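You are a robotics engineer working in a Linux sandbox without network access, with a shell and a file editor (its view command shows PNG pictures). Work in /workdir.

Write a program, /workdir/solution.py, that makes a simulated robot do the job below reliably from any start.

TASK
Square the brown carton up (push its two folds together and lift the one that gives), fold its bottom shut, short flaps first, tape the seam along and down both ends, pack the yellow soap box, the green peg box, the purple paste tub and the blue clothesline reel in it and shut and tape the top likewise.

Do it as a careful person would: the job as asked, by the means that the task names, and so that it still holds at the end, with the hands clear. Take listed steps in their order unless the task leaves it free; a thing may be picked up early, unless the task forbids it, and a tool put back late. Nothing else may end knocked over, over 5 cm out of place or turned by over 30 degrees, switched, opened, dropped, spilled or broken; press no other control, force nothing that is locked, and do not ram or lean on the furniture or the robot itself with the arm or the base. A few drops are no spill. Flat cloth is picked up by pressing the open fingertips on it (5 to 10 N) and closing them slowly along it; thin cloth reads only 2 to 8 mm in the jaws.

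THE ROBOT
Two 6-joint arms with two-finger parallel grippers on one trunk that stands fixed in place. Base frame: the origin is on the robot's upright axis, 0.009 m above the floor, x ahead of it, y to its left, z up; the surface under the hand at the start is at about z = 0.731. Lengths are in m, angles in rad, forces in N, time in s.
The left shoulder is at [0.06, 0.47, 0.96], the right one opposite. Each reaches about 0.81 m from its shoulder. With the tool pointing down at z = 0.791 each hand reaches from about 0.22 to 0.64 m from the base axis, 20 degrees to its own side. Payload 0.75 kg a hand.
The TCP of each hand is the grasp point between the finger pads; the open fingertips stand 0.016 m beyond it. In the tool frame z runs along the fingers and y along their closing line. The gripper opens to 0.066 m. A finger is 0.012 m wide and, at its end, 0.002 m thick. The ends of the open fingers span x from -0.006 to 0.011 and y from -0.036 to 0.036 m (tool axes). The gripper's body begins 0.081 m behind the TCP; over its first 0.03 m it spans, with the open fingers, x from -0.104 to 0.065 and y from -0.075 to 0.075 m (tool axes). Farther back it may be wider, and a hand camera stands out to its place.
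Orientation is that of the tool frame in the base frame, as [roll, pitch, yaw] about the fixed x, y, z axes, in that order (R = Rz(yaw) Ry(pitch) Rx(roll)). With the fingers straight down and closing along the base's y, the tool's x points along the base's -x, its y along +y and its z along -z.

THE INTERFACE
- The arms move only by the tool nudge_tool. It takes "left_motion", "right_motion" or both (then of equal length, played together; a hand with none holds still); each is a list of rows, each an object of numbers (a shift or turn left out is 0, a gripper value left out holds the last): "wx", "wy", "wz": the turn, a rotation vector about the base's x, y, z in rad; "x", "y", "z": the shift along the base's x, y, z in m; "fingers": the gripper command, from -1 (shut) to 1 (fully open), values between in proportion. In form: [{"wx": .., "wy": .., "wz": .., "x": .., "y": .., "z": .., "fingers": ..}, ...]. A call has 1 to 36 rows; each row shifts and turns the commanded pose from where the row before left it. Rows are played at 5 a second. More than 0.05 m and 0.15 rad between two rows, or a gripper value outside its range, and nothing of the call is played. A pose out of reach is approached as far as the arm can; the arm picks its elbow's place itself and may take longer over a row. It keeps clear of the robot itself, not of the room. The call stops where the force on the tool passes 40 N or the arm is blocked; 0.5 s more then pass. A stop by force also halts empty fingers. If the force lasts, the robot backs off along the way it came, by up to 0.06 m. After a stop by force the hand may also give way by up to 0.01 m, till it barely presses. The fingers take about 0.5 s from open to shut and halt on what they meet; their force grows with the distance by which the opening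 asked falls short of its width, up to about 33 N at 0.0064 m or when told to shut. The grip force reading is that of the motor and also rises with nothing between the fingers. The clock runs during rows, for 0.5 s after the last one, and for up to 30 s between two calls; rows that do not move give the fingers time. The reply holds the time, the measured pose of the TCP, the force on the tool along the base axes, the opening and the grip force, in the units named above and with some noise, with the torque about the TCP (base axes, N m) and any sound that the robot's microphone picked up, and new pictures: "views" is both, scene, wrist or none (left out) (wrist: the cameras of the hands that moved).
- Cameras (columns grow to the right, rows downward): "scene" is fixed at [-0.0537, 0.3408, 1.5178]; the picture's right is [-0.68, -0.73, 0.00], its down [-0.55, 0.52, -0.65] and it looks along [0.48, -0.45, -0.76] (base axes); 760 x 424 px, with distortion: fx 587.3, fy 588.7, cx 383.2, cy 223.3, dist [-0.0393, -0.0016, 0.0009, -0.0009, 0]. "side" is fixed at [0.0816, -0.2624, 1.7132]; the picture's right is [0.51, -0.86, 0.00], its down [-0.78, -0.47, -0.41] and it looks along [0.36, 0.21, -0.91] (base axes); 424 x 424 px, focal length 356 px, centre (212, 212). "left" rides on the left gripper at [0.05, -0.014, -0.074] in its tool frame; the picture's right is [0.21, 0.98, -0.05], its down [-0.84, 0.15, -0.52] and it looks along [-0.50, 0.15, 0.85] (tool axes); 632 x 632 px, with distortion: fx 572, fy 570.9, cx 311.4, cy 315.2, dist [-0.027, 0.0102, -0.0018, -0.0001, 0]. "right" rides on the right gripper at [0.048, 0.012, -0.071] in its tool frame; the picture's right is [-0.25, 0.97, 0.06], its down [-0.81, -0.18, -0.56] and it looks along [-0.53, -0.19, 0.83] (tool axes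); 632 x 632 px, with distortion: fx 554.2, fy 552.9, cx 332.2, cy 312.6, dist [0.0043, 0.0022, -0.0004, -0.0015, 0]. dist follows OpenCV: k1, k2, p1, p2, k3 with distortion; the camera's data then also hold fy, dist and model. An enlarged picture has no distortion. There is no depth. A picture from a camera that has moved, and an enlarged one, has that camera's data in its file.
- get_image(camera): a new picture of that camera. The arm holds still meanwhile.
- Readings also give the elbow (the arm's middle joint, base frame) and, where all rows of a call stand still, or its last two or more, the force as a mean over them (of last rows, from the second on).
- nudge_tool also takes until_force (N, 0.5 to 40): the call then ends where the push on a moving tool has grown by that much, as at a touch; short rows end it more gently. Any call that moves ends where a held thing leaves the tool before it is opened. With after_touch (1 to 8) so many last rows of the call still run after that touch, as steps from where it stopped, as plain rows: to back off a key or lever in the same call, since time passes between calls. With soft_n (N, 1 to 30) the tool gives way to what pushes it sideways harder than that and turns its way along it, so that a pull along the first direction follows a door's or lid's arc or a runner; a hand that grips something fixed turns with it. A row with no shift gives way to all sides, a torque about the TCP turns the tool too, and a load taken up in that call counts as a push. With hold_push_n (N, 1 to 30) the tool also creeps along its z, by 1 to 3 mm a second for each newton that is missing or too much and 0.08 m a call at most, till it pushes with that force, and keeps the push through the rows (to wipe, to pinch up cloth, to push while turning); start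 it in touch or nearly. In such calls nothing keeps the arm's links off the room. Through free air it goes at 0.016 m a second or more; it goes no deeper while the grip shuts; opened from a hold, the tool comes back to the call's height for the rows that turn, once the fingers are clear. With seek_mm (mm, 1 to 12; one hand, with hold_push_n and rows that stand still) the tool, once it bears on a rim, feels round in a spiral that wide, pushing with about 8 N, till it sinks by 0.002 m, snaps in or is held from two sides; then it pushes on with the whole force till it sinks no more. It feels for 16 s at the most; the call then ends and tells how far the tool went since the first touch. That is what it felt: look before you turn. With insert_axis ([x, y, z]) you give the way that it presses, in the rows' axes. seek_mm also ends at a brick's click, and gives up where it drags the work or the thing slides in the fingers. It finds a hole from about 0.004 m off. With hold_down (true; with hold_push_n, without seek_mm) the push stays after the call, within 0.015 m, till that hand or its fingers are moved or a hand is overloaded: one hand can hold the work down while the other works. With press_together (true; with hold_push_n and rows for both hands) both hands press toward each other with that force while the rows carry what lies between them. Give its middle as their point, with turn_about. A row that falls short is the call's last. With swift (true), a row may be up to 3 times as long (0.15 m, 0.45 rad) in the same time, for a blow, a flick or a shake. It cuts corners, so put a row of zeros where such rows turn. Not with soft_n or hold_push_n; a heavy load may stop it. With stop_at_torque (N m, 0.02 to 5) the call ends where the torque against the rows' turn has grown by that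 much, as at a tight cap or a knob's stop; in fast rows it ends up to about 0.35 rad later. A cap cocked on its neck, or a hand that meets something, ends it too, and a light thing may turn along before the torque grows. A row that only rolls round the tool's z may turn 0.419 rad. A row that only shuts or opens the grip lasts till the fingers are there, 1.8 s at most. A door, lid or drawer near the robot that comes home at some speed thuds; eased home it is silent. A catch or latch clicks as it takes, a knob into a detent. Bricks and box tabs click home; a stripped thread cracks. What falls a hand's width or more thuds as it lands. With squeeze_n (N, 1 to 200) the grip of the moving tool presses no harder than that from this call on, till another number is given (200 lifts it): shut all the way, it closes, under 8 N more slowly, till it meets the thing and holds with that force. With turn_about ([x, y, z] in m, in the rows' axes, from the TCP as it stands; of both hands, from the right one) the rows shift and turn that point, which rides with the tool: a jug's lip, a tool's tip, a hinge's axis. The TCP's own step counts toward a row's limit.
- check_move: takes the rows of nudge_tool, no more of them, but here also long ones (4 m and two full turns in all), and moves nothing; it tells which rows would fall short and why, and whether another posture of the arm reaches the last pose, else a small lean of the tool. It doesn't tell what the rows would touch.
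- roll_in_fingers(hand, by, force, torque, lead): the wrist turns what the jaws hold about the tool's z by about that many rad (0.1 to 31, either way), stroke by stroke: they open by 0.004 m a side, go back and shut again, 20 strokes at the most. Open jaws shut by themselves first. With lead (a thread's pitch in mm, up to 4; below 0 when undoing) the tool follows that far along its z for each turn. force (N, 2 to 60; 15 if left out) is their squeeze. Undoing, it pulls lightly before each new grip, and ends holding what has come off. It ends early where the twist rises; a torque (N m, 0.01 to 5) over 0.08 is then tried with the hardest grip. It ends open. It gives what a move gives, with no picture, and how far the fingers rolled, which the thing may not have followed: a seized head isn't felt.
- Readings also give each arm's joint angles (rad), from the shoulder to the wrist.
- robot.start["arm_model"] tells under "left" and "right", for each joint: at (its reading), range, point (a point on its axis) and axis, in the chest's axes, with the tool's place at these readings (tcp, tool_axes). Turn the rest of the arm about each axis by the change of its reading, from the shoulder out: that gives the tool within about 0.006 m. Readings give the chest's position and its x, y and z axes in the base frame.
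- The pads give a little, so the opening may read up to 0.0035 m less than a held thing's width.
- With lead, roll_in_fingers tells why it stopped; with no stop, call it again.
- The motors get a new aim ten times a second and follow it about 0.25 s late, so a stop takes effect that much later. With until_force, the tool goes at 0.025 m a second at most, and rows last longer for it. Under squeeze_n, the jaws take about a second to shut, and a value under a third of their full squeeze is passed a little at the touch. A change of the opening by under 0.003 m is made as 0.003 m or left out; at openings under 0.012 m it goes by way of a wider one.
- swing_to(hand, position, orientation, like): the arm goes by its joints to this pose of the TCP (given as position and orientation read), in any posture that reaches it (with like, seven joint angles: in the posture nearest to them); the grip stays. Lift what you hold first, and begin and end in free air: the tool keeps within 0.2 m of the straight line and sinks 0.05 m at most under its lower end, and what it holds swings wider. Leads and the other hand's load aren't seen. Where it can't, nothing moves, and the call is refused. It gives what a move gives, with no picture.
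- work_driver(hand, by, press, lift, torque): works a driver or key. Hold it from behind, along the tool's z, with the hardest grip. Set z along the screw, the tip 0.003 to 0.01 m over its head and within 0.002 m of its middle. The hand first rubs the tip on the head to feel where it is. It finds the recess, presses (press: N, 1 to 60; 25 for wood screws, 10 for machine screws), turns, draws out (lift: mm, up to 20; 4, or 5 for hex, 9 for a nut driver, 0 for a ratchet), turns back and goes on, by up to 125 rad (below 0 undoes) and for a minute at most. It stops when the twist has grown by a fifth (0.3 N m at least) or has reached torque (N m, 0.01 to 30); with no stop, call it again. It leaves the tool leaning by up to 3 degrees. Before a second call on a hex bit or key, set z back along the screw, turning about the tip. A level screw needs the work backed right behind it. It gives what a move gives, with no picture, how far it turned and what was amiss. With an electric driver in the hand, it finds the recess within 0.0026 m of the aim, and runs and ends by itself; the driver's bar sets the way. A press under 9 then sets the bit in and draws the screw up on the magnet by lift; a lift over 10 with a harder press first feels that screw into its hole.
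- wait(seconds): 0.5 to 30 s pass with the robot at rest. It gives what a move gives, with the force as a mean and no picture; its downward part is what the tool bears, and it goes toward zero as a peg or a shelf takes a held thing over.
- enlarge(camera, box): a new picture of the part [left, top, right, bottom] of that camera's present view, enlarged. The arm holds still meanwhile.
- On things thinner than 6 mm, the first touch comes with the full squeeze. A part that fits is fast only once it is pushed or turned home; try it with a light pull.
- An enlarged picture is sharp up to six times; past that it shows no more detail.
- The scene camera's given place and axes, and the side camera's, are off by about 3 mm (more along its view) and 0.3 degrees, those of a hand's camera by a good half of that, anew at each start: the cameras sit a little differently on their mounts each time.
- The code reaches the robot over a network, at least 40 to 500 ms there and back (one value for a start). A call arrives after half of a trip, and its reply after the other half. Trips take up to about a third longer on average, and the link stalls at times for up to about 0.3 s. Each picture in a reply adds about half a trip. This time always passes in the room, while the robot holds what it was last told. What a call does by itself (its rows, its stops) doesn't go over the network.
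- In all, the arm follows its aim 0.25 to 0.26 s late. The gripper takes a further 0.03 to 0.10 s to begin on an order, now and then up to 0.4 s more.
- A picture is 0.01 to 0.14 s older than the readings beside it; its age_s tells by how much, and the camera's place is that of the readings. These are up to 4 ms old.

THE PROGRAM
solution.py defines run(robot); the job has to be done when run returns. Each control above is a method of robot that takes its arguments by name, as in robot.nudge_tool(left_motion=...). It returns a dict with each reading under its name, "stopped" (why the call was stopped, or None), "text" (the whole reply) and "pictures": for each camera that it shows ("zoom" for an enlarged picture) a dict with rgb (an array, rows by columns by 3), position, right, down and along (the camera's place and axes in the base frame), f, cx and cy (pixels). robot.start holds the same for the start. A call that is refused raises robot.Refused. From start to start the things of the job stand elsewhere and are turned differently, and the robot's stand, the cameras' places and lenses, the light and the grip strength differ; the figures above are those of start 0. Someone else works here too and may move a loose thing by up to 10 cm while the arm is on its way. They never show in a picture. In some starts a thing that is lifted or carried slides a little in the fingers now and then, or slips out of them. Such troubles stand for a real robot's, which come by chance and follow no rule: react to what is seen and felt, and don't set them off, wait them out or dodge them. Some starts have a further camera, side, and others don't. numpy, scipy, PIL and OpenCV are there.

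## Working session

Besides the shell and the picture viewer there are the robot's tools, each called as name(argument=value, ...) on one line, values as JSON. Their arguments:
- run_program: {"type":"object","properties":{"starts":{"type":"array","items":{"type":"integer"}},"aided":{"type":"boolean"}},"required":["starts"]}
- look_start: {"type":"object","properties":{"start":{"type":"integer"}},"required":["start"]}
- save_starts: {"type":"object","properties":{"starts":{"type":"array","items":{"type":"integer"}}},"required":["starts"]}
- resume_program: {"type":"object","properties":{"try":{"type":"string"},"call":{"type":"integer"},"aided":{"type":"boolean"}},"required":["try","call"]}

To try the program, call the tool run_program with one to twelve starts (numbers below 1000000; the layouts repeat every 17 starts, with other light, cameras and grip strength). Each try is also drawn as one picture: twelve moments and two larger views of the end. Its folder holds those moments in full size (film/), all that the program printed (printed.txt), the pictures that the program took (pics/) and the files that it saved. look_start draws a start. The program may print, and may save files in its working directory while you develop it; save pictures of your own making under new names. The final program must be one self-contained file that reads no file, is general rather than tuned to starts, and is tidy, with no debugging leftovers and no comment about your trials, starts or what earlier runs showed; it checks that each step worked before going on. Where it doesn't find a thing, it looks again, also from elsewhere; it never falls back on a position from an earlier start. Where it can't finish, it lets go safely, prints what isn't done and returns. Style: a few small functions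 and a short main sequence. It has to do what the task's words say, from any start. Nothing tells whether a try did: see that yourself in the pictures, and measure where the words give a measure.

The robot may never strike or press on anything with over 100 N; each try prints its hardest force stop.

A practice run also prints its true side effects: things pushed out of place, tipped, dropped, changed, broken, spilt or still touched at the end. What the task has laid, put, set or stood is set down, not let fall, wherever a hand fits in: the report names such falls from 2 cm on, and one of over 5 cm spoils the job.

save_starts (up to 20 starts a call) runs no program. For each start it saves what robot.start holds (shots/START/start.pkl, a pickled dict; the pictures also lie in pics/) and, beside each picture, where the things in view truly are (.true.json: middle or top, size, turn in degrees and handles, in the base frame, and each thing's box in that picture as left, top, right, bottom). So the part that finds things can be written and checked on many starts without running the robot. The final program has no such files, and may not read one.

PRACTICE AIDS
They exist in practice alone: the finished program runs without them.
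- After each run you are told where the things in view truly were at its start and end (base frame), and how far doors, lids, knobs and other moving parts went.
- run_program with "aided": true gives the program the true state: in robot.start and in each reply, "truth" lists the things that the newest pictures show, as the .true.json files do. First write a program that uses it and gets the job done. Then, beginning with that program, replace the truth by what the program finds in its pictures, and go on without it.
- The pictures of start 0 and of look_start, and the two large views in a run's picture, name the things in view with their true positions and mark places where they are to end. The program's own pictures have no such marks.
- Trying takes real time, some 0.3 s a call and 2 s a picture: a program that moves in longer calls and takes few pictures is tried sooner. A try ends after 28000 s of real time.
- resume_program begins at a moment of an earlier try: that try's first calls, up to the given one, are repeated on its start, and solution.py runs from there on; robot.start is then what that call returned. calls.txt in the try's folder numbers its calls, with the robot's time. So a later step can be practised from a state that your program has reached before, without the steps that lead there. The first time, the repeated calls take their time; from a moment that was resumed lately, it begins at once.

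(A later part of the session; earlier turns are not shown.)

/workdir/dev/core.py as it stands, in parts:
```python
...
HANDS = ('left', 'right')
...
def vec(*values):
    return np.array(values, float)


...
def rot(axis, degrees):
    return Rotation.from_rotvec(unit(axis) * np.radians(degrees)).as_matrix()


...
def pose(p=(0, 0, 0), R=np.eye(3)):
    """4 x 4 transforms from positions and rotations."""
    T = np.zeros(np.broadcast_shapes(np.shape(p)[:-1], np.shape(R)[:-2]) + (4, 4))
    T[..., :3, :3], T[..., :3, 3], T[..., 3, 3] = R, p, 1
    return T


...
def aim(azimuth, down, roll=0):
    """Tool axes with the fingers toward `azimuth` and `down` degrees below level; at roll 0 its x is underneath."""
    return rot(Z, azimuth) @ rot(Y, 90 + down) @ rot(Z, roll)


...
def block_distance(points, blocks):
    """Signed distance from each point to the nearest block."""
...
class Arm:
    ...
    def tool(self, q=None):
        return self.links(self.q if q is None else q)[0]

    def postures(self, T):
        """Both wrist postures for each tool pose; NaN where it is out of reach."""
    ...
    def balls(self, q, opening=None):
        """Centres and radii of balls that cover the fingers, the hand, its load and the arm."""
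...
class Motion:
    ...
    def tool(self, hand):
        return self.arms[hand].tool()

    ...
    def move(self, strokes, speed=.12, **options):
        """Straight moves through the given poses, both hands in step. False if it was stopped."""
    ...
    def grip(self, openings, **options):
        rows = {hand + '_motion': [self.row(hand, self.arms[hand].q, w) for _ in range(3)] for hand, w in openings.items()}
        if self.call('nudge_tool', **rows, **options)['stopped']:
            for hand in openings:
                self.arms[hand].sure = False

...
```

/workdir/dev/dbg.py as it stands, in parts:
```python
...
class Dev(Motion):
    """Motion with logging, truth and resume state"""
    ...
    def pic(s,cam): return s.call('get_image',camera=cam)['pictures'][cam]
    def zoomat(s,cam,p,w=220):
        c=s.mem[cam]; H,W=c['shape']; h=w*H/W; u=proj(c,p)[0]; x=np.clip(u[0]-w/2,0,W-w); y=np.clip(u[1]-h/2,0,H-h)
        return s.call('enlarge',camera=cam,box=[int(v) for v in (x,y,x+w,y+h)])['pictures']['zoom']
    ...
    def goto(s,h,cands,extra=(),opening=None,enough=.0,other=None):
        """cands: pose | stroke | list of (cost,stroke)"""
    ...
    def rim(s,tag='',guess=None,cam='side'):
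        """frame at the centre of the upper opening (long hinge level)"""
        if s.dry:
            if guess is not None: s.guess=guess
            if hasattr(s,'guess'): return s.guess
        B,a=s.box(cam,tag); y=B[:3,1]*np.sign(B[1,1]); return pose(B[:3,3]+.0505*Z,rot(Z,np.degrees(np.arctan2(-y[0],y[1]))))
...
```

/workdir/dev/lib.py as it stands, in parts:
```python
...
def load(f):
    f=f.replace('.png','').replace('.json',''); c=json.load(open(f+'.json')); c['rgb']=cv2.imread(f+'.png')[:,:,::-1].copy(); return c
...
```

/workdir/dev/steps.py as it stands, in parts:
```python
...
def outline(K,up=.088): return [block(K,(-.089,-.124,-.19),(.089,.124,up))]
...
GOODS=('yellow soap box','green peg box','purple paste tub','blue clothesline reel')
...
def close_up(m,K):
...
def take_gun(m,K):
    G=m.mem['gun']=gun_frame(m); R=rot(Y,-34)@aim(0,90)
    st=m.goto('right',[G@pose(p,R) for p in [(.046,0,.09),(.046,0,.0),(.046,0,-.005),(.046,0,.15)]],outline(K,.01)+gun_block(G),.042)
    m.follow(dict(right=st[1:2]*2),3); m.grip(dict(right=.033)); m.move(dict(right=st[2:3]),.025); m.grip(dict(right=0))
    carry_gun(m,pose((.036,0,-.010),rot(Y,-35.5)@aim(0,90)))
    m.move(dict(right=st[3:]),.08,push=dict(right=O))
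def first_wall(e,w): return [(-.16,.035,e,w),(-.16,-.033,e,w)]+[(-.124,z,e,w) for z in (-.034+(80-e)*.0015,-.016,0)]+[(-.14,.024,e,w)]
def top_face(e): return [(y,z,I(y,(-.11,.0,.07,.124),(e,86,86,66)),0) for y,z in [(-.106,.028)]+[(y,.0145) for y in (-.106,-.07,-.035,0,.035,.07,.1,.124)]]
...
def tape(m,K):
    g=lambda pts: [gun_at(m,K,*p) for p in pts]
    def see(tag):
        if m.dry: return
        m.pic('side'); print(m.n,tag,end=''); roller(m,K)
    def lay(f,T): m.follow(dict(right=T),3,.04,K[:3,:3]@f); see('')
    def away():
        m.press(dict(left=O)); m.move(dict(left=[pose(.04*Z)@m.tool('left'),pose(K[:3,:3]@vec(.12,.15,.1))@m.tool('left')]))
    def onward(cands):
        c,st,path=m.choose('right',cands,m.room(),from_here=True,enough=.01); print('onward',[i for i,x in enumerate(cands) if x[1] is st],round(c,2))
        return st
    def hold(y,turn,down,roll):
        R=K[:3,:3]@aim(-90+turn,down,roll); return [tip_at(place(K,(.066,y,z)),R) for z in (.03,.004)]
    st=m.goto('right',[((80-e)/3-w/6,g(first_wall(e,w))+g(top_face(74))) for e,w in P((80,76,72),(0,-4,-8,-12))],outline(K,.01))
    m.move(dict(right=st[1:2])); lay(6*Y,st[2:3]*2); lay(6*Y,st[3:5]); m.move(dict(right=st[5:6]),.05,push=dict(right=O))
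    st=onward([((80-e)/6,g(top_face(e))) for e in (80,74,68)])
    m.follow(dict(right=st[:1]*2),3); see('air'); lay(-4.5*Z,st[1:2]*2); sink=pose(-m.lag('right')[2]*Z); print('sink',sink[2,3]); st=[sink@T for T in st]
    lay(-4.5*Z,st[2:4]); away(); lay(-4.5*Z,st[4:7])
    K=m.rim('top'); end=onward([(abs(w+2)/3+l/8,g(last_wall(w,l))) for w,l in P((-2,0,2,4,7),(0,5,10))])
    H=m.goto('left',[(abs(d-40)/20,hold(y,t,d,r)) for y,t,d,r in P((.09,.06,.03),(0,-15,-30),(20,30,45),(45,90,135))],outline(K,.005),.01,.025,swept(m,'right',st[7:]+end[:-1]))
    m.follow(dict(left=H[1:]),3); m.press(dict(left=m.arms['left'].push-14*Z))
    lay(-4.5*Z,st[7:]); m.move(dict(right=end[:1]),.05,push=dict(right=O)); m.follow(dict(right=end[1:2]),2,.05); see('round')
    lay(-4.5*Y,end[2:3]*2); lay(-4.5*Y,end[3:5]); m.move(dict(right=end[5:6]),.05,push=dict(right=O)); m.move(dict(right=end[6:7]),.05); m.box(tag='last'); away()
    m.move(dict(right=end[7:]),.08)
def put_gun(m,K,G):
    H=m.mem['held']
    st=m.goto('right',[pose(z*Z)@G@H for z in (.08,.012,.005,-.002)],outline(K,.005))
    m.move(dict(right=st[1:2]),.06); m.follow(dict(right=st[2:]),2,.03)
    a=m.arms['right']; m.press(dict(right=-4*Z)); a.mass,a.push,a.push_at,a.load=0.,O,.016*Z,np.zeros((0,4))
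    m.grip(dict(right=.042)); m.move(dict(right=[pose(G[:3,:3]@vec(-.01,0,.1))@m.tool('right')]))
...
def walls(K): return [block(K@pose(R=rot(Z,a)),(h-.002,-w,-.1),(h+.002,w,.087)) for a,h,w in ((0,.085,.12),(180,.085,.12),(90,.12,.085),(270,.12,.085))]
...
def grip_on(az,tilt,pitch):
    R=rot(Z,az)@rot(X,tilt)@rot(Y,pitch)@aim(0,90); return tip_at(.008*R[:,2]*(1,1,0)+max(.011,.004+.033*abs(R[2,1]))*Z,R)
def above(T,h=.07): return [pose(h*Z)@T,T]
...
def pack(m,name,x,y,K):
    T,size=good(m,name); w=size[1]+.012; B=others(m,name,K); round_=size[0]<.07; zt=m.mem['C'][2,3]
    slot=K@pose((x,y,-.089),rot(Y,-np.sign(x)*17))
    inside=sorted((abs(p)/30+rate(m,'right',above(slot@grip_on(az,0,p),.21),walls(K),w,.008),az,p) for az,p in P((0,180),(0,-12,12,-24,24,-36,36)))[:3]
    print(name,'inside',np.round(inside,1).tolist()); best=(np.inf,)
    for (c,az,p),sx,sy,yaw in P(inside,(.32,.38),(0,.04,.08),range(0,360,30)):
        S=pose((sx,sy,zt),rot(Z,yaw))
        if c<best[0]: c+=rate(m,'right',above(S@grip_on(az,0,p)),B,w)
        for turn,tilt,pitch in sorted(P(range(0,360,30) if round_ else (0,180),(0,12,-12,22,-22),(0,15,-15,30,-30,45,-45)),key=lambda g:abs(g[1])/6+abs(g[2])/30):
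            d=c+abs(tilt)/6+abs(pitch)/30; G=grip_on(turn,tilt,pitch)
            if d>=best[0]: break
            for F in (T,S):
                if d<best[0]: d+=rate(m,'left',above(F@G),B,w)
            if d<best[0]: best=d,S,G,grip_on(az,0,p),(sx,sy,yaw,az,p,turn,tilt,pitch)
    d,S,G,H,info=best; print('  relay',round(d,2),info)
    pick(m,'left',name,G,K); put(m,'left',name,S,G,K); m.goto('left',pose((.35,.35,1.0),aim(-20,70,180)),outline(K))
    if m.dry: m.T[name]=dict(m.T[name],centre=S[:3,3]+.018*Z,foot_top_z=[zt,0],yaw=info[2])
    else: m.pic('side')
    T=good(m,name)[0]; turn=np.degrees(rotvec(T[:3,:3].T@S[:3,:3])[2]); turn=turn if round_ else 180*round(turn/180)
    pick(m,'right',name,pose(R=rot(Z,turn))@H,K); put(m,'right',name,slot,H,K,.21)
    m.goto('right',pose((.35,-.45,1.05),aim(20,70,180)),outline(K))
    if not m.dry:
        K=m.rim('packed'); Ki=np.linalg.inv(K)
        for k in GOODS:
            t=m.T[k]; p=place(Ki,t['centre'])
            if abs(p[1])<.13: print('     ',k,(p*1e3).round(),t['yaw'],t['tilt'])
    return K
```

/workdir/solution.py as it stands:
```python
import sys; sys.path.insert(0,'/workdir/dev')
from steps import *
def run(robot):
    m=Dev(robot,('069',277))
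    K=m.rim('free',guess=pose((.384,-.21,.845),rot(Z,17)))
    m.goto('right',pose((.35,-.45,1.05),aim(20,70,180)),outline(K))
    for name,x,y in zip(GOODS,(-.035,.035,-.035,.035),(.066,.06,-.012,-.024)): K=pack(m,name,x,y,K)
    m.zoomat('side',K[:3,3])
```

```bash
cd /workdir/dev && sed -i 's/aim(-20,70,180)/aim(-20,70,90)/; s/aim(20,70,180)/aim(20,70,90)/' steps.py ../solution.py && python3 - <<'E'
from steps import *
a=Arm('right'); K=pose((.384,-.21,.845),rot(Z,17))
for x,y in((-.035,.066),(.035,-.024)):
  slot=K@pose((x,y,-.089),rot(Y,-np.sign(x)*17))
  for az,p in P((0,180),(12,-12,24,-24)):
    T=slot@pose(R=rot(Z,90))@grip_on(az,0,p); q=a.postures(T)[0]; c,r=a.balls(q,.06); d=block_distance(c,walls(K))[0]-r
    print(x,y,az,p,q.round(2),d.min().round(3),d.argmin())
E
```

```text
-0.035 0.066 0 12 [ 0.86  0.74  1.44 -0.02  1.32 -1.03] -0.019 27
-0.035 0.066 0 -12 [ 0.7   0.64  1.65  0.35  1.07 -1.34] -0.024 24
-0.035 0.066 0 24 [ 0.93  0.83  1.32 -0.17  1.47 -0.94] -0.036 26
-0.035 0.066 0 -24 [ 0.61  0.62  1.74  0.59  1.01 -1.57] -0.016 24
-0.035 0.066 180 12 [0.7  0.64 1.65 0.35 1.07 1.8 ] 0.003 28
-0.035 0.066 180 -12 [ 0.86  0.74  1.44 -0.02  1.32  2.11] -0.019 27
-0.035 0.066 180 24 [0.61 0.62 1.74 0.59 1.01 1.57] 0.0 20
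-0.035 0.066 180 -24 [ 0.93  0.83  1.32 -0.17  1.47  2.2 ] -0.036 26
0.035 -0.024 0 12 [ 0.75  0.51  1.91 -0.56  0.62 -0.64] -0.006 24
0.035 -0.024 0 -12 [ 0.54  0.44  2.04  0.4   0.35 -1.72] 0.003 22
0.035 -0.024 0 24 [ 0.83  0.59  1.81 -0.7   0.85 -0.47] -0.024 24
0.035 -0.024 0 -24 [ 0.42  0.47  2.05  0.98  0.46 -2.37] -0.015 29
0.035 -0.024 180 12 [0.54 0.44 2.04 0.4  0.35 1.42] -0.016 24
0.035 -0.024 180 -12 [ 0.75  0.51  1.91 -0.56  0.62  2.5 ] -0.004 24
0.035 -0.024 180 24 [0.42 0.47 2.05 0.98 0.46 0.77] -0.023 25
0.035 -0.024 180 -24 [ 0.83  0.59  1.81 -0.7   0.85  2.67] 0.0 23
```

```bash
cd /workdir && python3 - <<'E'
s=open('dev/steps.py').read()
s=s.replace("slot=K@pose((x,y,-.089),rot(Y,-np.sign(x)*17))","slot=K@pose((x,y,-.089),rot(Y,-np.sign(x)*19)@rot(Z,90))").replace("(0,-12,12,-24,24,-36,36)","(0,-15,15,-22,22)")
open('dev/steps.py','w').write(s)
E
sed -i 's/\.035/.033/g' solution.py; time python3 dev/dry.py 5 069 277 2>&1 | cut -c1-170 | grep -v goto| tail -40
```

```text
yellow soap box inside [[1.9, 180.0, 15.0], [2.0, 180.0, 22.0], [4.8, 180.0, 0.0]]
  relay 2.41 (0.32, 0.08, 90, 180, 15, 180, 0, 0)
picked yellow soap box left 0.0 0.049
picked yellow soap box right 0.0 0.049
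green peg box inside [[2.0, 180.0, 22.0], [2.0, 180.0, 15.0], [3.7, 180.0, 0.0]]
  relay 2.23 (0.32, 0, 180, 180, 15, 0, 0, 0)
picked green peg box left 0.0 0.051
picked green peg box right 0.0 0.051
purple paste tub inside [[1.5, 0.0, 0.0], [1.9, 180.0, -15.0], [2.0, 0.0, -15.0]]
  relay 2.12 (0.32, 0, 0, 0, 0, 270, 0, -15)
picked purple paste tub left 0.0 0.049
picked purple paste tub right 0.0 0.049
blue clothesline reel inside [[1.4, 0.0, 0.0], [1.9, 180.0, -15.0], [2.0, 0.0, -15.0]]
  relay 2.63 (0.32, 0.04, 330, 0, 0, 300, 0, -30)
picked blue clothesline reel left 0.0 0.057
picked blue clothesline reel right 0.0 0.057
real	0m3.373s
user	0m3.516s
sys	0m0.061s
```

run_program(starts=[])

```text
refused: 1 to 12 whole numbers below 1000000
```

resume_program(try="069_start5", call=277, aided=true)

```text
start 5: the program ran to its end; ended at 939 s after 155 calls; force stops 0; side effects: none; picture: runs/071_start5/film.png
truly, at the start (base frame, m): brown carton middle [0.429, -0.085, 0.744], turned -92.0 degrees; yellow soap box middle [0.455, 0.213, 0.772], turned 85.0 degrees; brown carton inside top [0.385, -0.084, 0.831], turned -92.0 degrees; green peg box middle [0.558, 0.206, 0.774], turned -37.0 degrees; purple paste tub middle [0.629, 0.265, 0.774], turned 51.0 degrees; blue clothesline reel middle [0.656, 0.163, 0.774], turned 21.0 degrees; goods board middle [0.553, 0.207, 0.749], turned -85.0 degrees; brown carton left bottom flap middle [0.341, -0.047, 0.751], turned to 0.0 degrees (shut 90.0, open 0.0); brown carton front bottom flap middle [0.336, -0.082, 0.744], turned to 0.0 degrees (shut 90.0, open 0.0); brown carton back bottom flap middle [0.329, -0.252, 0.754], turned to 0.0 degrees (shut 90.0, open 0.0); brown carton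 left wall middle [0.431, -0.05, 0.751], turned to 2.0 degrees (shut 90.0, open 0.0); brown carton right bottom flap middle [0.332, -0.287, 0.747], turned to -0.0 degrees (shut 90.0, open 0.0); brown carton back wall middle [0.423, -0.255, 0.754], turned to 178.0 degrees (shut 90.0, open 0.0); brown carton left top flap middle [0.52, -0.054, 0.751], turned to 0.0 degrees (shut 90.0, open 0.0); brown carton front top flap middle [0.523, -0.089, 0.744], turned to 0.0 degrees (shut 90.0, open 0.0); brown carton back top flap middle [0.517, -0.259, 0.754], turned to 0.0 degrees (shut 90.0, open 0.0)
truly, at the end (base frame, m): brown carton middle [0.455, -0.192, 0.795], turned -75.0 degrees; yellow soap box middle [0.318, -0.165, 0.766], turned 101.0 degrees; brown carton inside top [0.371, -0.215, 0.75], turned -75.0 degrees; green peg box middle [0.398, -0.152, 0.768], turned 93.0 degrees; purple paste tub middle [0.333, -0.239, 0.765], turned 102.0 degrees; blue clothesline reel middle [0.404, -0.234, 0.779], turned 121.0 degrees; brown carton right top flap middle [0.405, -0.336, 0.885], turned to 0.0 degrees (shut 90.0, open 0.0); brown carton back top flap middle [0.289, -0.245, 0.889], turned to -0.8 degrees (shut 90.0, open 0.0); brown carton right wall middle [0.405, -0.336, 0.795], turned to 87.8 degrees (shut 90.0, open 0.0); brown carton front top flap middle [0.454, -0.193, 0.889], turned to 1.3 degrees (shut 90.0, open 0.0); brown carton back wall middle [0.289, -0.245, 0.795], turned to 92.2 degrees (shut 90.0, open 0.0); brown carton right bottom flap middle [0.392, -0.295, 0.748], turned to 89.8 degrees (shut 90.0, open 0.0); goods board middle [0.553, 0.207, 0.749], turned -85.0 degrees; brown carton back bottom flap middle [0.331, -0.233, 0.744], turned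 to 90.0 degrees (shut 90.0, open 0.0); red tape gun middle [0.498, -0.65, 0.771], turned -7.0 degrees; brown carton left top flap middle [0.34, -0.101, 0.885], turned to -0.0 degrees (shut 90.0, open 0.0)
truly, parts that move: brown carton left bottom flap turns from 90 (shut) to 0 (open) degrees: 0 at the start, 0 to 90 on the way, 89.8 at the end; brown carton front bottom flap turns from 90 (shut) to 0 (open) degrees: 0 at the start, 0 to 90.3 on the way, 90.1 at the end; brown carton back bottom flap turns from 90 (shut) to 0 (open) degrees: 0 at the start, 0 to 90.3 on the way, 90 at the end; brown carton left wall turns from 90 (shut) to 0 (open) degrees: 2 at the start, 2 to 87.8 on the way, 87.8 at the end; brown carton right bottom flap turns from 90 (shut) to 0 (open) degrees: -0 at the start, -0 to 94.4 on the way, 89.8 at the end; brown carton back wall turns from 90 (shut) to 0 (open) degrees: 178 at the start, 92.2 to 178 on the way, 92.2 at the end; brown carton left top flap turns from 90 (shut) to 0 (open) degrees: 0 at the start, 0 to 0 on the way, -0 at the end; brown carton front top flap turns from 90 (shut) to 0 (open) degrees: 0 at the start, 0 to 2.5 on the way, 1.3 at the end
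4.8, 180.0, 0.0]]
  relay 2.41 (0.32, 0.08, 90, 180, 15, 180, 0, 0)
picked yellow soap box left 0.0487 0.049
  put [0.318, 0.08, 0.761] 0 [0.744, 0.778] want [0.32  0.08  0.742] [-1.  -0.9  0.4]
picked yellow soap box right 0.0487 0.049
  put [0.335, -0.156, 0.773] 19 [0.75, 0.797] want [ 0.333 -0.157  0.756] [ 1.2 -0.8  4.6]
   320 packed a 87.8 [ 384 -211  795] yaw17 tilt0 B: b90 r91 T: f1 b0 l-0 r0 | l[141 541 139] P[0 0 0] r[ -98 -217  192] P[0 0 0]
      yellow soap box [-35.  67. -79.] 107.0 0
green peg box inside [[2.0, 180.0, 22.0], [2.0, 180.0, 15.0], [3.7, 180.0, 0.0]]
  relay 2.2 (0.32, 0, 180, 180, 15, 0, 0, 0)
picked green peg box left 0.0498 0.051
  put [0.315, 0.001, 0.762] 1 [0.742, 0.781] want [0.32  0.    0.742] [-0.8  2.8  1.5]
picked green peg box right 0.0498 0.051
  put [0.395, -0.152, 0.787] 21 [0.76, 0.814] want [ 0.398 -0.143  0.756] [ 0.8 -0.7 10.8]
   357 packed a 87.8 [ 377 -215  795] yaw18 tilt0 B: b90 r91 T: f1 b0 l-0 r0 | l[150 543 141] P[0 0 0] r[ -91 -215  191] P[0 0 0]
      yellow soap box [-38.  67. -79.] 104.0 0
      green peg box [ 36.  51. -77.] 105.0 0
purple paste tub inside [[1.5, 0.0, 0.0], [1.9, 180.0, -15.0], [2.0, 0.0, -15.0]]
  relay 2.12 (0.32, 0, 0, 0, 0, 270, 0, -15)
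picked purple paste tub left 0.0468 0.049
  put [0.317, -0.001, 0.764] 1 [0.745, 0.783] want [0.32  0.    0.742] [-1.1  0.1  0.6]
picked purple paste tub right 0.0465 0.049
  put [0.35, -0.233, 0.774] 19 [0.748, 0.8] want [ 0.349 -0.236  0.756] [0.8 0.1 1.2]
   394 packed a 87.8 [ 377 -215  795] yaw18 tilt0 B: b90 r91 T: f1 b0 l-0 r0 | l[151 543 140] P[0 0 0] r[ -91 -213  192] P[0 0 0]
      yellow soap box [-38.  67. -79.] 104.0 0
      green peg box [ 36.  51. -77.] 105.0 0
      purple paste tub [-36.  -9. -80.] 107.0 0
blue clothesline reel inside [[1.4, 0.0, 0.0], [1.9, 180.0, -15.0], [2.0, 0.0, -15.0]]
  relay 2.63 (0.32, 0.04, 330, 0, 0, 300, 0, -30)
picked blue clothesline reel left 0.0557 0.057
  put [0.317, 0.043, 0.762] 0 [0.743, 0.78] want [0.32  0.04  0.742] [-2.8  1.7  1.8]
picked blue clothesline reel right 0.0557 0.057
  put [0.414, -0.227, 0.789] 40 [0.749, 0.828] want [ 0.416 -0.228  0.756] [ 5.7 -0.3 15.2]
   431 packed a 87.8 [ 372 -219  795] yaw16 tilt0 B: b90 r90 T: f1 b-1 l-0 r0 | l[136 550 140] P[0 0 0] r[ -78 -215  192] P[0 0 0]
      yellow soap box [-38.  66. -79.] 101.0 0
      green peg box [ 43.  57. -77.] 93.0 0
      purple paste tub [-43.  -9. -80.] 102.0 0
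      blue clothesline reel [ 27. -23. -66.] 121.0 49
```

```bash
cd /workdir
python3 - <<'E'
s=open('dev/steps.py').read()
s=s.replace("slot=K@pose((x,y,-.089),rot(Y,-np.sign(x)*19)@rot(Z,90))","slot=K@pose((x,y,-.085),rot(Y,-x*555)@rot(Z,90))").replace("max(.011,.004+.033*abs(R[2,1]))","max(.015,.004+.033*abs(R[2,1]))")
s=s.replace("[(-.16,.035,e,w),(-.16,-.033,e,w)]+[(-.124,z,e,w) for z in (-.034+(80-e)*.0015,-.016,0)]","[(-.16,.035,e,w),(-.16,-.028,e,w)]+[(-.124,z,e,w) for z in (-.028+(80-e)*.001,-.013,0)]").replace("lay(6*Y,","lay(8.5*Y,").replace("P((80,76,72)","P((83,80,76,72)").replace("((80-e)/3-w/6","((83-e)/3-w/6")
open('dev/steps.py','w').write(s)
E
cat > solution.py <<'E'
import sys; sys.path.insert(0,'/workdir/dev')
from steps import *
def run(robot):
    m=Dev(robot,('069',277)); home=m.mem['gun']
    K=m.rim('free',guess=pose((.384,-.21,.845),rot(Z,17)))
    m.goto('right',pose((.35,-.45,1.05),aim(20,70,90)),outline(K))
    for i,x,y in zip((0,1,3,2),(-.048,.042,-.048,.042),(.066,.06,-.016,-.022)): K=pack(m,GOODS[i],x,y,K)
    m.zoomat('side',K[:3,3])
    close_up(m,K); K=m.rim('free')
    m.move(dict(right=[pose(K[:3,:3]@vec(0,-.02,.05))@m.tool('right')]))
    take_gun(m,K); tape(m,K); put_gun(m,K,home)
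    K=m.rim('taped')
    for h in HANDS: s=m.arms[h].side; m.goto(h,K@pose((0,.19*s,.0),aim(-90*s,15)),outline(K,.01),.066); m.pic(h)
E
time python3 dev/dry.py 5 069 277 2>&1 | cut -c1-170 | grep -v picked| tail -40
```

```text
green peg box inside [[2.8, 180.0, 22.0], [3.6, 180.0, 15.0], [3.7, 180.0, 0.0]]
  relay 3.13 (0.38, 0, 330, 180, 22, 0, 0, 0)
   goto left cand [0] cost 0.1 [-0.4  -0.34  2.17  0.02  0.97  1.51] [-0.4  -0.34  2.17  0.02  0.97  1.51] gap 0.199
   goto right cand [0] cost 0.15 [-0.01 -0.44  2.07  0.13  1.18  1.18] [-0.01 -0.44  2.07  0.13  1.18  1.18] gap 0.233
blue clothesline reel inside [[1.3, 0.0, 0.0], [1.9, 180.0, -15.0], [1.9, 0.0, -15.0]]
  relay 2.47 (0.32, 0.04, 330, 0, 0, 300, 0, -30)
   goto left cand [0] cost 0.04 [-0.4  -0.34  2.17  0.02  0.97  1.51] [-0.4  -0.34  2.17  0.02  0.97  1.51] gap 0.199
   goto right cand [0] cost 0.12 [-0.01 -0.44  2.07  0.13  1.18  1.18] [-0.01 -0.44  2.07  0.13  1.18  1.18] gap 0.233
purple paste tub inside [[1.4, 0.0, 0.0], [1.8, 180.0, -22.0], [1.8, 180.0, -15.0]]
  relay 2.08 (0.32, 0, 0, 0, 0, 270, 0, -15)
   goto left cand [0] cost 0.05 [-0.4  -0.34  2.17  0.02  0.97  1.51] [-0.4  -0.34  2.17  0.02  0.97  1.51] gap 0.199
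   goto right cand [0] cost 0.11 [-0.01 -0.44  2.07  0.13  1.18  1.18] [-0.01 -0.44  2.07  0.13  1.18  1.18] gap 0.233
   goto left cand [3] cost 2.33 [-0.83  0.54  1.6  -1.51  0.61  0.31] [-0.9   0.7   1.22 -1.    0.62 -0.27] gap 0.092
   goto right cand [1] cost 1.56 [-0.11  0.55  1.58  0.95  1.61  2.46] [0.04 0.44 1.67 0.92 1.45 2.55] gap 0.092
   432 40 a 87.8 [ 384 -210  795] yaw17 tilt0 B: f90 b90 l90 r91 T: f1 b0 l-0 r0 | l[35 70 63] P[0 4 2] r[ 37 -70  61] P[ 2 -1 -1]
   435 60 a 87.8 [ 384 -210  795] yaw17 tilt0 B: f90 b90 l90 r91 T: f1 b0 l-0 r0 | l[35 55 46] P[0 5 2] r[ 37 -55  43] P[ 2 -1  0]
   440 98 a 87.8 [ 384 -210  795] yaw17 tilt0 B: f90 b90 l90 r91 T: f1 b0 l-0 r0 | l[35 45  7] P[0 6 2] r[ 38 -45   8] P[ 1 -1  3]
   goto right cand [0] cost 0.11 [ 0.45 -0.03  2.03 -0.23  0.73  0.32] [ 0.52 -0.02  2.02 -0.27  0.75  0.4 ] gap 0.058
   461 deep a 87.8 [ 384 -210  795] yaw17 tilt0 B: f90 b90 l90 r91 T: f1 b0 l-0 r0 | l[35 45  7] P[0 6 2] r[  23 -109  -43] P[0 1 4]
   goto right cand [5] cost 0.06 [-0.3   0.46  2.05  0.98  1.76  0.52] [-0.17  0.84  1.6   1.03  1.91  1.78] gap 0.036
   473 pinch a 87.8 [ 384 -210  795] yaw17 tilt0 B: f90 b90 l90 r91 T: f1 b0 l-0 r0 | l[35 45  7] P[0 6 2] r[-86 -95  71] P[ 1 -1  0]
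   479 40 a 87.8 [ 384 -210  795] yaw17 tilt0 B: f90 b90 l90 r91 T: f1 b0 l-0 r0 | l[35 45  7] P[0 6 2] r[-40 -96  53] P[-1 -1  1]
   485 80 a 87.8 [ 384 -210  795] yaw17 tilt0 B: f90 b90 l90 r91 T: f1 b0 l-0 r0 | l[35 45  7] P[0 6 2] r[-17 -97  12] P[-2 -1  1]
   goto left cand [4] cost 0.11 [-0.8   0.61  1.75  0.73 -0.73 -0.5 ] [-1.    0.64  1.88  0.18 -0.85  0.78] gap 0.036
   493 pinch a 87.8 [ 384 -210  795] yaw17 tilt0 B: f90 b90 l90 r91 T: f1 b0 l-0 r0 | l[86 95 70] P[0 1 1] r[-17 -97  12] P[-2 -1  1]
   499 40 a 87.8 [ 384 -210  795] yaw17 tilt0 B: f90 b90 l90 r91 T: f1 b0 l-0 r0 | l[40 99 46] P[ 1 -1  0] r[-17 -97  12] P[-2 -1  1]
   505 80 a 87.8 [ 384 -210  795] yaw17 tilt0 B: f90 b90 l90 r91 T: f1 b0 l-0 r0 | l[17 96 13] P[ 1 -2  1] r[-17 -97  12] P[-2 -1  1]
   goto left cand [2] cost 0.43 [-1.06  0.66  1.17 -0.36  0.48  0.46] [-1.06  0.79  1.26 -0.63  0.28  0.75] gap 0.105
   519 half a 87.8 [ 384 -210  795] yaw17 tilt0 B: f90 b90 l90 r91 T: f1 b0 l-0 r0 | l[ 0 70 29] P[-1  0  2] r[-23 -97  29] P[-2 -1  1]
   526 held a 87.8 [ 384 -210  795] yaw17 tilt0 B: f90 b90 l90 r91 T: f1 b0 l-0 r0 | l[ -2  88 -43] P[  0   0 -10] r[ -13 -149   27] P[0 0 0]
   goto right cand [0] cost 1.29 [-0.57  0.21  2.16  0.84  0.33 -1.18] [-0.57  0.07  2.09  0.54  0.49 -0.86] gap 0.01
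   goto right cand [2] cost 1.42 [ 0.38 -0.39  2.17 -0.56  0.49 -2.6 ] [ 1.31  0.31  1.48 -1.05  1.22 -2.02] gap 0.049
onward [0] 0.0
sink -0.0053668076284209
onward [1] 1.12
   goto left cand [20] cost 4.0 [-0.75  0.98  1.03  1.71 -0.97  1.09] [-0.75  1.04  1.02  1.68 -0.96  1.14] gap 0.011
   574 last a 87.8 [ 384 -210  795] yaw17 tilt0 B: f90 b90 l90 r91 T: f1 b0 l-0 r0 | l[ 61 102 -49] P[  0   1 -13] r[ 26 245 137] P[0 0 0]
   goto right cand [0] cost 5.81 [-0.01  0.03  2.55  1.06 -0.11 -0.92] [-0.01  0.38  2.55  0.24 -0.42 -0.08] gap -0.007
   goto left cand [0] cost 0.07 [-0.98  0.67  1.97  0.39 -0.83 -0.2 ] [-0.98  0.67  1.97  0.39 -0.83 -0.2 ] gap 0.049
   goto right cand [0] cost 0.09 [-0.24  0.8   1.65  0.99  1.69 -2.55] [-0.24  0.8   1.65  0.99  1.69 -2.55] gap 0.057
real	0m4.414s
user	0m4.420s
sys	0m0.122s
```

resume_program(try="069_start5", call=277, aided=true)

```text
start 5: the program ran to its end; ended at 1384 s after 354 calls; force stops 0; side effects: none; picture: runs/072_start5/film.png
truly, at the start (base frame, m): brown carton middle [0.429, -0.085, 0.744], turned -92.0 degrees; yellow soap box middle [0.455, 0.213, 0.772], turned 85.0 degrees; brown carton inside top [0.385, -0.084, 0.831], turned -92.0 degrees; green peg box middle [0.558, 0.206, 0.774], turned -37.0 degrees; purple paste tub middle [0.629, 0.265, 0.774], turned 51.0 degrees; blue clothesline reel middle [0.656, 0.163, 0.774], turned 21.0 degrees; goods board middle [0.553, 0.207, 0.749], turned -85.0 degrees; brown carton left bottom flap middle [0.341, -0.047, 0.751], turned to 0.0 degrees (shut 90.0, open 0.0); brown carton front bottom flap middle [0.336, -0.082, 0.744], turned to 0.0 degrees (shut 90.0, open 0.0); brown carton back bottom flap middle [0.329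, -0.252, 0.754], turned to 0.0 degrees (shut 90.0, open 0.0); brown carton left wall middle [0.431, -0.05, 0.751], turned to 2.0 degrees (shut 90.0, open 0.0); brown carton right bottom flap middle [0.332, -0.287, 0.747], turned to -0.0 degrees (shut 90.0, open 0.0); brown carton back wall middle [0.423, -0.255, 0.754], turned to 178.0 degrees (shut 90.0, open 0.0); brown carton left top flap middle [0.52, -0.054, 0.751], turned to 0.0 degrees (shut 90.0, open 0.0); brown carton front top flap middle [0.523, -0.089, 0.744], turned to 0.0 degrees (shut 90.0, open 0.0); brown carton back top flap middle [0.517, -0.259, 0.754], turned to 0.0 degrees (shut 90.0, open 0.0)
truly, at the end (base frame, m): brown carton middle [0.462, -0.186, 0.795], turned -74.0 degrees; yellow soap box middle [0.312, -0.164, 0.766], turned 105.0 degrees; brown carton inside top [0.378, -0.21, 0.75], turned -74.0 degrees; green peg box middle [0.395, -0.146, 0.768], turned 105.0 degrees; purple paste tub middle [0.417, -0.217, 0.766], turned 113.0 degrees; blue clothesline reel middle [0.332, -0.239, 0.766], turned 108.0 degrees; brown carton left wall middle [0.346, -0.096, 0.795], turned to 87.9 degrees (shut 90.0, open 0.0); brown carton right wall middle [0.412, -0.33, 0.795], turned to 87.9 degrees (shut 90.0, open 0.0); brown carton left top flap middle [0.359, -0.137, 0.842], turned to 88.9 degrees (shut 90.0, open 0.0); brown carton right top flap middle [0.399, -0.289, 0.838], turned to 94.3 degrees (shut 90.0, open 0.0); red tape gun middle [0.46, -0.487, 0.771], turned -8.0 degrees; brown carton left bottom flap middle [0.359, -0.137, 0.748], turned to 89.7 degrees (shut 90.0, open 0.0); brown carton right bottom flap middle [0.399, -0.289, 0.748], turned to 89.7 degrees (shut 90.0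, open 0.0); brown carton front top flap middle [0.428, -0.196, 0.871], turned to 53.0 degrees (shut 90.0, open 0.0); brown carton back top flap middle [0.329, -0.23, 0.872], turned to 52.6 degrees (shut 90.0, open 0.0); brown carton back wall middle [0.296, -0.239, 0.795], turned to 92.1 degrees (shut 90.0, open 0.0)
truly, parts that move: brown carton left bottom flap turns from 90 (shut) to 0 (open) degrees: 0 at the start, 0 to 89.9 on the way, 89.7 at the end; brown carton front bottom flap turns from 90 (shut) to 0 (open) degrees: 0 at the start, 0 to 90.2 on the way, 90 at the end; brown carton back bottom flap turns from 90 (shut) to 0 (open) degrees: 0 at the start, 0 to 90.2 on the way, 90 at the end; brown carton left wall turns from 90 (shut) to 0 (open) degrees: 2 at the start, 2 to 88 on the way, 87.9 at the end; brown carton right bottom flap turns from 90 (shut) to 0 (open) degrees: -0 at the start, -0 to 90.6 on the way, 89.7 at the end; brown carton back wall turns from 90 (shut) to 0 (open) degrees: 178 at the start, 92 to 178 on the way, 92.1 at the end; brown carton left top flap turns from 90 (shut) to 0 (open) degrees: 0 at the start, 0 to 99 on the way, 88.9 at the end; brown carton front top flap turns from 90 (shut) to 0 (open) degrees: 0 at the start, 0 to 90.3 on the way, 53 at the end
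aw16 tilt0 B: f90 l90 r90 T: f1 b80 l99 r94 | l[37 44  8] P[ 0 -4 -5] r[-17 -97  14] P[ 2  2 -3]
   509 rest a 87.8 [ 379 -214  795] yaw16 tilt0 B: f90 b90 r90 T: f1 b81 l89 r94 | l[ 45 173  51] P[0 0 0] r[-16 -97  13] P[ 2  2 -3]
   514 pinch a 87.8 [ 379 -214  795] yaw16 tilt0 B: f90 b90 r90 T: f1 b81 l89 r94 | l[89 97 77] P[-1  0 -3] r[-16 -97  13] P[ 2  2 -3]
   520 40 a 87.8 [ 377 -213  795] yaw16 tilt0 B: b90 l90 r90 T: f37 b81 l89 r94 | l[45 96 62] P[-1  0 -4] r[-16 -97  13] P[ 2  2 -3]
   526 80 a 87.8 [ 378 -213  795] yaw16 tilt0 B: b90 l90 r90 T: f77 b81 l89 r94 | l[17 95 19] P[ 0 -2 -3] r[-16 -97  13] P[ 2  2 -3]
   532 rest a 87.9 [ 379 -213  795] yaw16 tilt0 B: b90 l90 r90 T: f45 b69 l89 r94 | l[ 30 143  62] P[0 0 0] r[-19 -96  26] P[ 2  2 -3]
   541 half a 88.0 [ 379 -213  795] yaw16 tilt0 B: f90 l90 r90 T: f68 b69 l89 r94 | l[ 3 70 34] P[-1 -2 -3] r[-20 -96  26] P[ 2  2 -3]
   548 held a 88.0 [ 379 -212  795] yaw16 tilt0 B: f90 b90 l90 T: f90 b90 l90 r94 | l[ 1 68 11] P[  0   0 -10] r[ -14 -146   30] P[0 0 0]
   549 free a 88.0 [ 379 -212  795] yaw16 tilt0 B: f90 b90 l90 T: f90 b90 l90 r94 | l[ 1 68 11] P[  0   0 -10] r[ -14 -146   30] P[0 0 0]
[565] rip 567       roller [  26. -138.  -35.] e 78 alpha 45 twist 5.9 w 0.0227 F [-3. -8. -5.]
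570       roller [  29. -139.   -3.] e 77 alpha 45 twist 6.9 w 0.023 F [  0.  -6. -10.]
onward [0] 0.0
574 air      roller [  37. -124.   29.] e 76 alpha 47 twist 4.1 w 0.0221 F [-3. -3. -5.]
577       roller [  36. -125.   12.] e 75 alpha 47 twist 4.3 w 0.0221 F [ 0. -2.  3.]
sink -0.0011215155050576797
580       roller [ 31. -54.  17.] e 78 alpha 44 twist 7.0 w 0.0227 F [-2. -3.  2.]
[583] snap 586       roller [30. 42. 17.] e 79 alpha 44 twist 6.8 w 0.0227 F [-2. -4.  5.]
   587 top a 87.9 [ 379 -212  795] yaw16 tilt0 B: l90 T: f90 b53 l90 r94 | l[121 220 107] P[0 0 0] r[ 22  49 211] P[-3  0 -4]
onward [2] 3.79
596       roller [ 20. 100.  16.] e 59 alpha 44 twist 6.5 w 0.0227 F [-3. -6. -2.]
599 round      roller [ 17. 123.  25.] e 29 alpha 43 twist 6.6 w 0.0224 F [ -4. -12.  -2.]
602       roller [ 12. 105.  15.] e 31 alpha 39 twist 4.5 w 0.0221 F [ 2. 11. -2.]
605       roller [ 16. 104.  15.] e 23 alpha 40 twist 10.3 w 0.0244 F [ 2. 14. 14.]
   608 last a 87.9 [ 379 -213  795] yaw16 tilt0 B: f90 b90 l90 T: f90 b53 l90 r94 | l[70 87 15] P[  0   0 -16] r[ 26 242 162] P[0 0 0]
   623 taped a 87.9 [ 378 -213  795] yaw16 tilt0 B: b90 r90 T: b53 l89 r94 | l[189 242 102] P[0 0 0] r[ -55 -275    0] P[0 0 0]
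```

```bash
cd /workdir
grep -n "put \|packed\|      [ygpb]" runs/072_start5/printed.txt | cut -c1-120 | tail -12; grep "roller" runs/069_start5/printed.txt | head -3; cd dev; python3 - <<'E'
from steps import *
for run,rng in (('072',range(550,568)),('069',range(176,196))):
  for n in rng:
    d=pickle.load(open(f'/workdir/runs/{run}_start5/st/{n}.pkl','rb')); a=Arm('right'); a.__dict__.update(d['arms']['right']); r=d['reply']
    if 'gun' not in d['mem']: continue
    T=a.tool(np.delete(r['right_joint angles'],2)*a.signs+a.offset); H=np.linalg.inv(d['mem']['gun'])@T
    if np.linalg.norm(H[:3,3])<.18: print(run,n,(H[:3,3]*1e3).round(),round(np.degrees(np.arctan2(H[0,2],-H[2,2]))),np.degrees(H[[0,2],1]).round(1),r['right_grip_width'],r['right_finger_force'],r['right_ft_force'],a.q.round(2))
E
```

```text
24:  put [0.345, -0.24, 0.779] 27 [0.748, 0.809] want [ 0.34  -0.242  0.76 ] [ 0.9 -1.4  1.2]
25:   399 packed a 87.8 [ 381 -212  795] yaw17 tilt0 B: b90 r90 T: f1 b-1 l-0 r0 | l[143 543 141] P[0 0 0] r[ -94 -217  
26:      yellow soap box [-50.  66. -79.] 107.0 0
27:      green peg box [ 34.  59. -77.] 106.0 0
28:      blue clothesline reel [-49. -12. -79.] 110.0 4
32:  put [0.316, -0.001, 0.766] 0 [0.747, 0.785] want [0.32  0.    0.742] [ 1.2 -1.3  1.7]
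34:  put [0.415, -0.223, 0.777] 23 [0.75, 0.805] want [ 0.428 -0.221  0.76 ] [-0.1 -0.5  0.2]
35:   436 packed a 87.8 [ 378 -214  795] yaw16 tilt0 B: b90 r90 T: f1 b-1 l-0 r0 | l[136 548 141] P[0 0 0] r[ -86 -219  
36:      yellow soap box [-51.  66. -79.] 105.0 0
37:      green peg box [ 34.  60. -77.] 105.0 0
38:      purple paste tub [ 35. -14. -79.] 113.0 5
39:      blue clothesline reel [-51. -12. -79.] 108.0 4
193       roller [  -2. -136.  -38.] e 76 alpha 37 twist 5.1 w 0.0224 F [-5. -6. -7.]
196       roller [   5. -138.    1.] e 75 alpha 37 twist 6.5 w 0.0224 F [ 1. -4. -8.]
200 air      roller [   9. -120.   29.] e 78 alpha 39 twist 2.8 w 0.0218 F [-3. -1. -7.]
072 553 [48.  0. 92.] 34 [0.1 0.1] 0.0414 0.0 [4.3, -2.1, -2.1] [-0.57  0.21  2.16  0.84  0.33 -1.18]
072 554 [44.  1. -1.] 34 [-0.   0.1] 0.0414 0.1 [-1.7, 0.3, 3.1] [-0.57  0.47  2.19  1.79  0.25 -2.18]
072 555 [44.  0. -0.] 34 [-0.  0.] 0.0414 0.0 [-1.4, 2.3, 1.1] [-0.57  0.47  2.19  1.79  0.25 -2.18]
072 556 [44.  0. -0.] 34 [-0.2 -0.1] 0.0325 0.0 [-0.8, 1.8, 0.7] [-0.57  0.47  2.19  1.79  0.25 -2.18]
072 557 [43.  1. -6.] 34 [-0.3  0. ] 0.0325 0.0 [-1.3, 1.8, 2.9] [-0.57  0.48  2.18  1.85  0.25 -2.23]
072 558 [44. -0. -5.] 34 [ 0.  -0.2] 0.0216 27.4 [-0.8, 0.4, 1.9] [-0.57  0.48  2.18  1.85  0.25 -2.23]
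072 559 [ 46.  -2. 153.] 35 [ 0.3 -0.1] 0.0216 28.2 [1.1, -0.5, -7.8] [-0.57  0.07  2.09  0.54  0.49 -0.86]
069 181 [113.  50. 130.] 47 [ 8.2 27.2] 0.0423 0.0 [3.7, -0.9, -2.0] [-0.04  0.07  2.35  2.19  0.18 -1.64]
069 182 [50. -1. 91.] 35 [0. 0.] 0.0423 0.1 [4.4, -0.9, -2.3] [-0.04  0.07  2.35  2.19  0.18 -1.64]
069 183 [42. -2. -2.] 34 [ 0.3 -0.2] 0.0423 0.0 [0.0, -0.8, 2.0] [-0.02  0.33  2.51  0.29 -0.3  -0.15]
069 184 [42. -1. -2.] 33 [ 0.3 -0.2] 0.0423 0.0 [-2.9, 0.3, 2.3] [-0.02  0.33  2.51  0.29 -0.3  -0.15]
069 185 [42.  1. -2.] 33 [-0.2  0.1] 0.0333 0.1 [-2.0, 0.4, 2.5] [-0.02  0.33  2.51  0.29 -0.3  -0.15]
069 186 [42.  1. -5.] 33 [-0.1  0.1] 0.0333 0.0 [-2.9, 0.2, 2.8] [-0.02  0.36  2.51  0.28 -0.32 -0.13]
069 187 [43.  1. -6.] 34 [-0.3  0. ] 0.0216 27.8 [-3.0, -0.2, 3.9] [-0.02  0.36  2.51  0.28 -0.32 -0.13]
069 188 [ 48.   2. 154.] 35 [-0.8  0.2] 0.0216 28.2 [0.0, 0.0, -8.1] [-0.02 -0.19  2.4   2.89 -0.35 -2.77]
```

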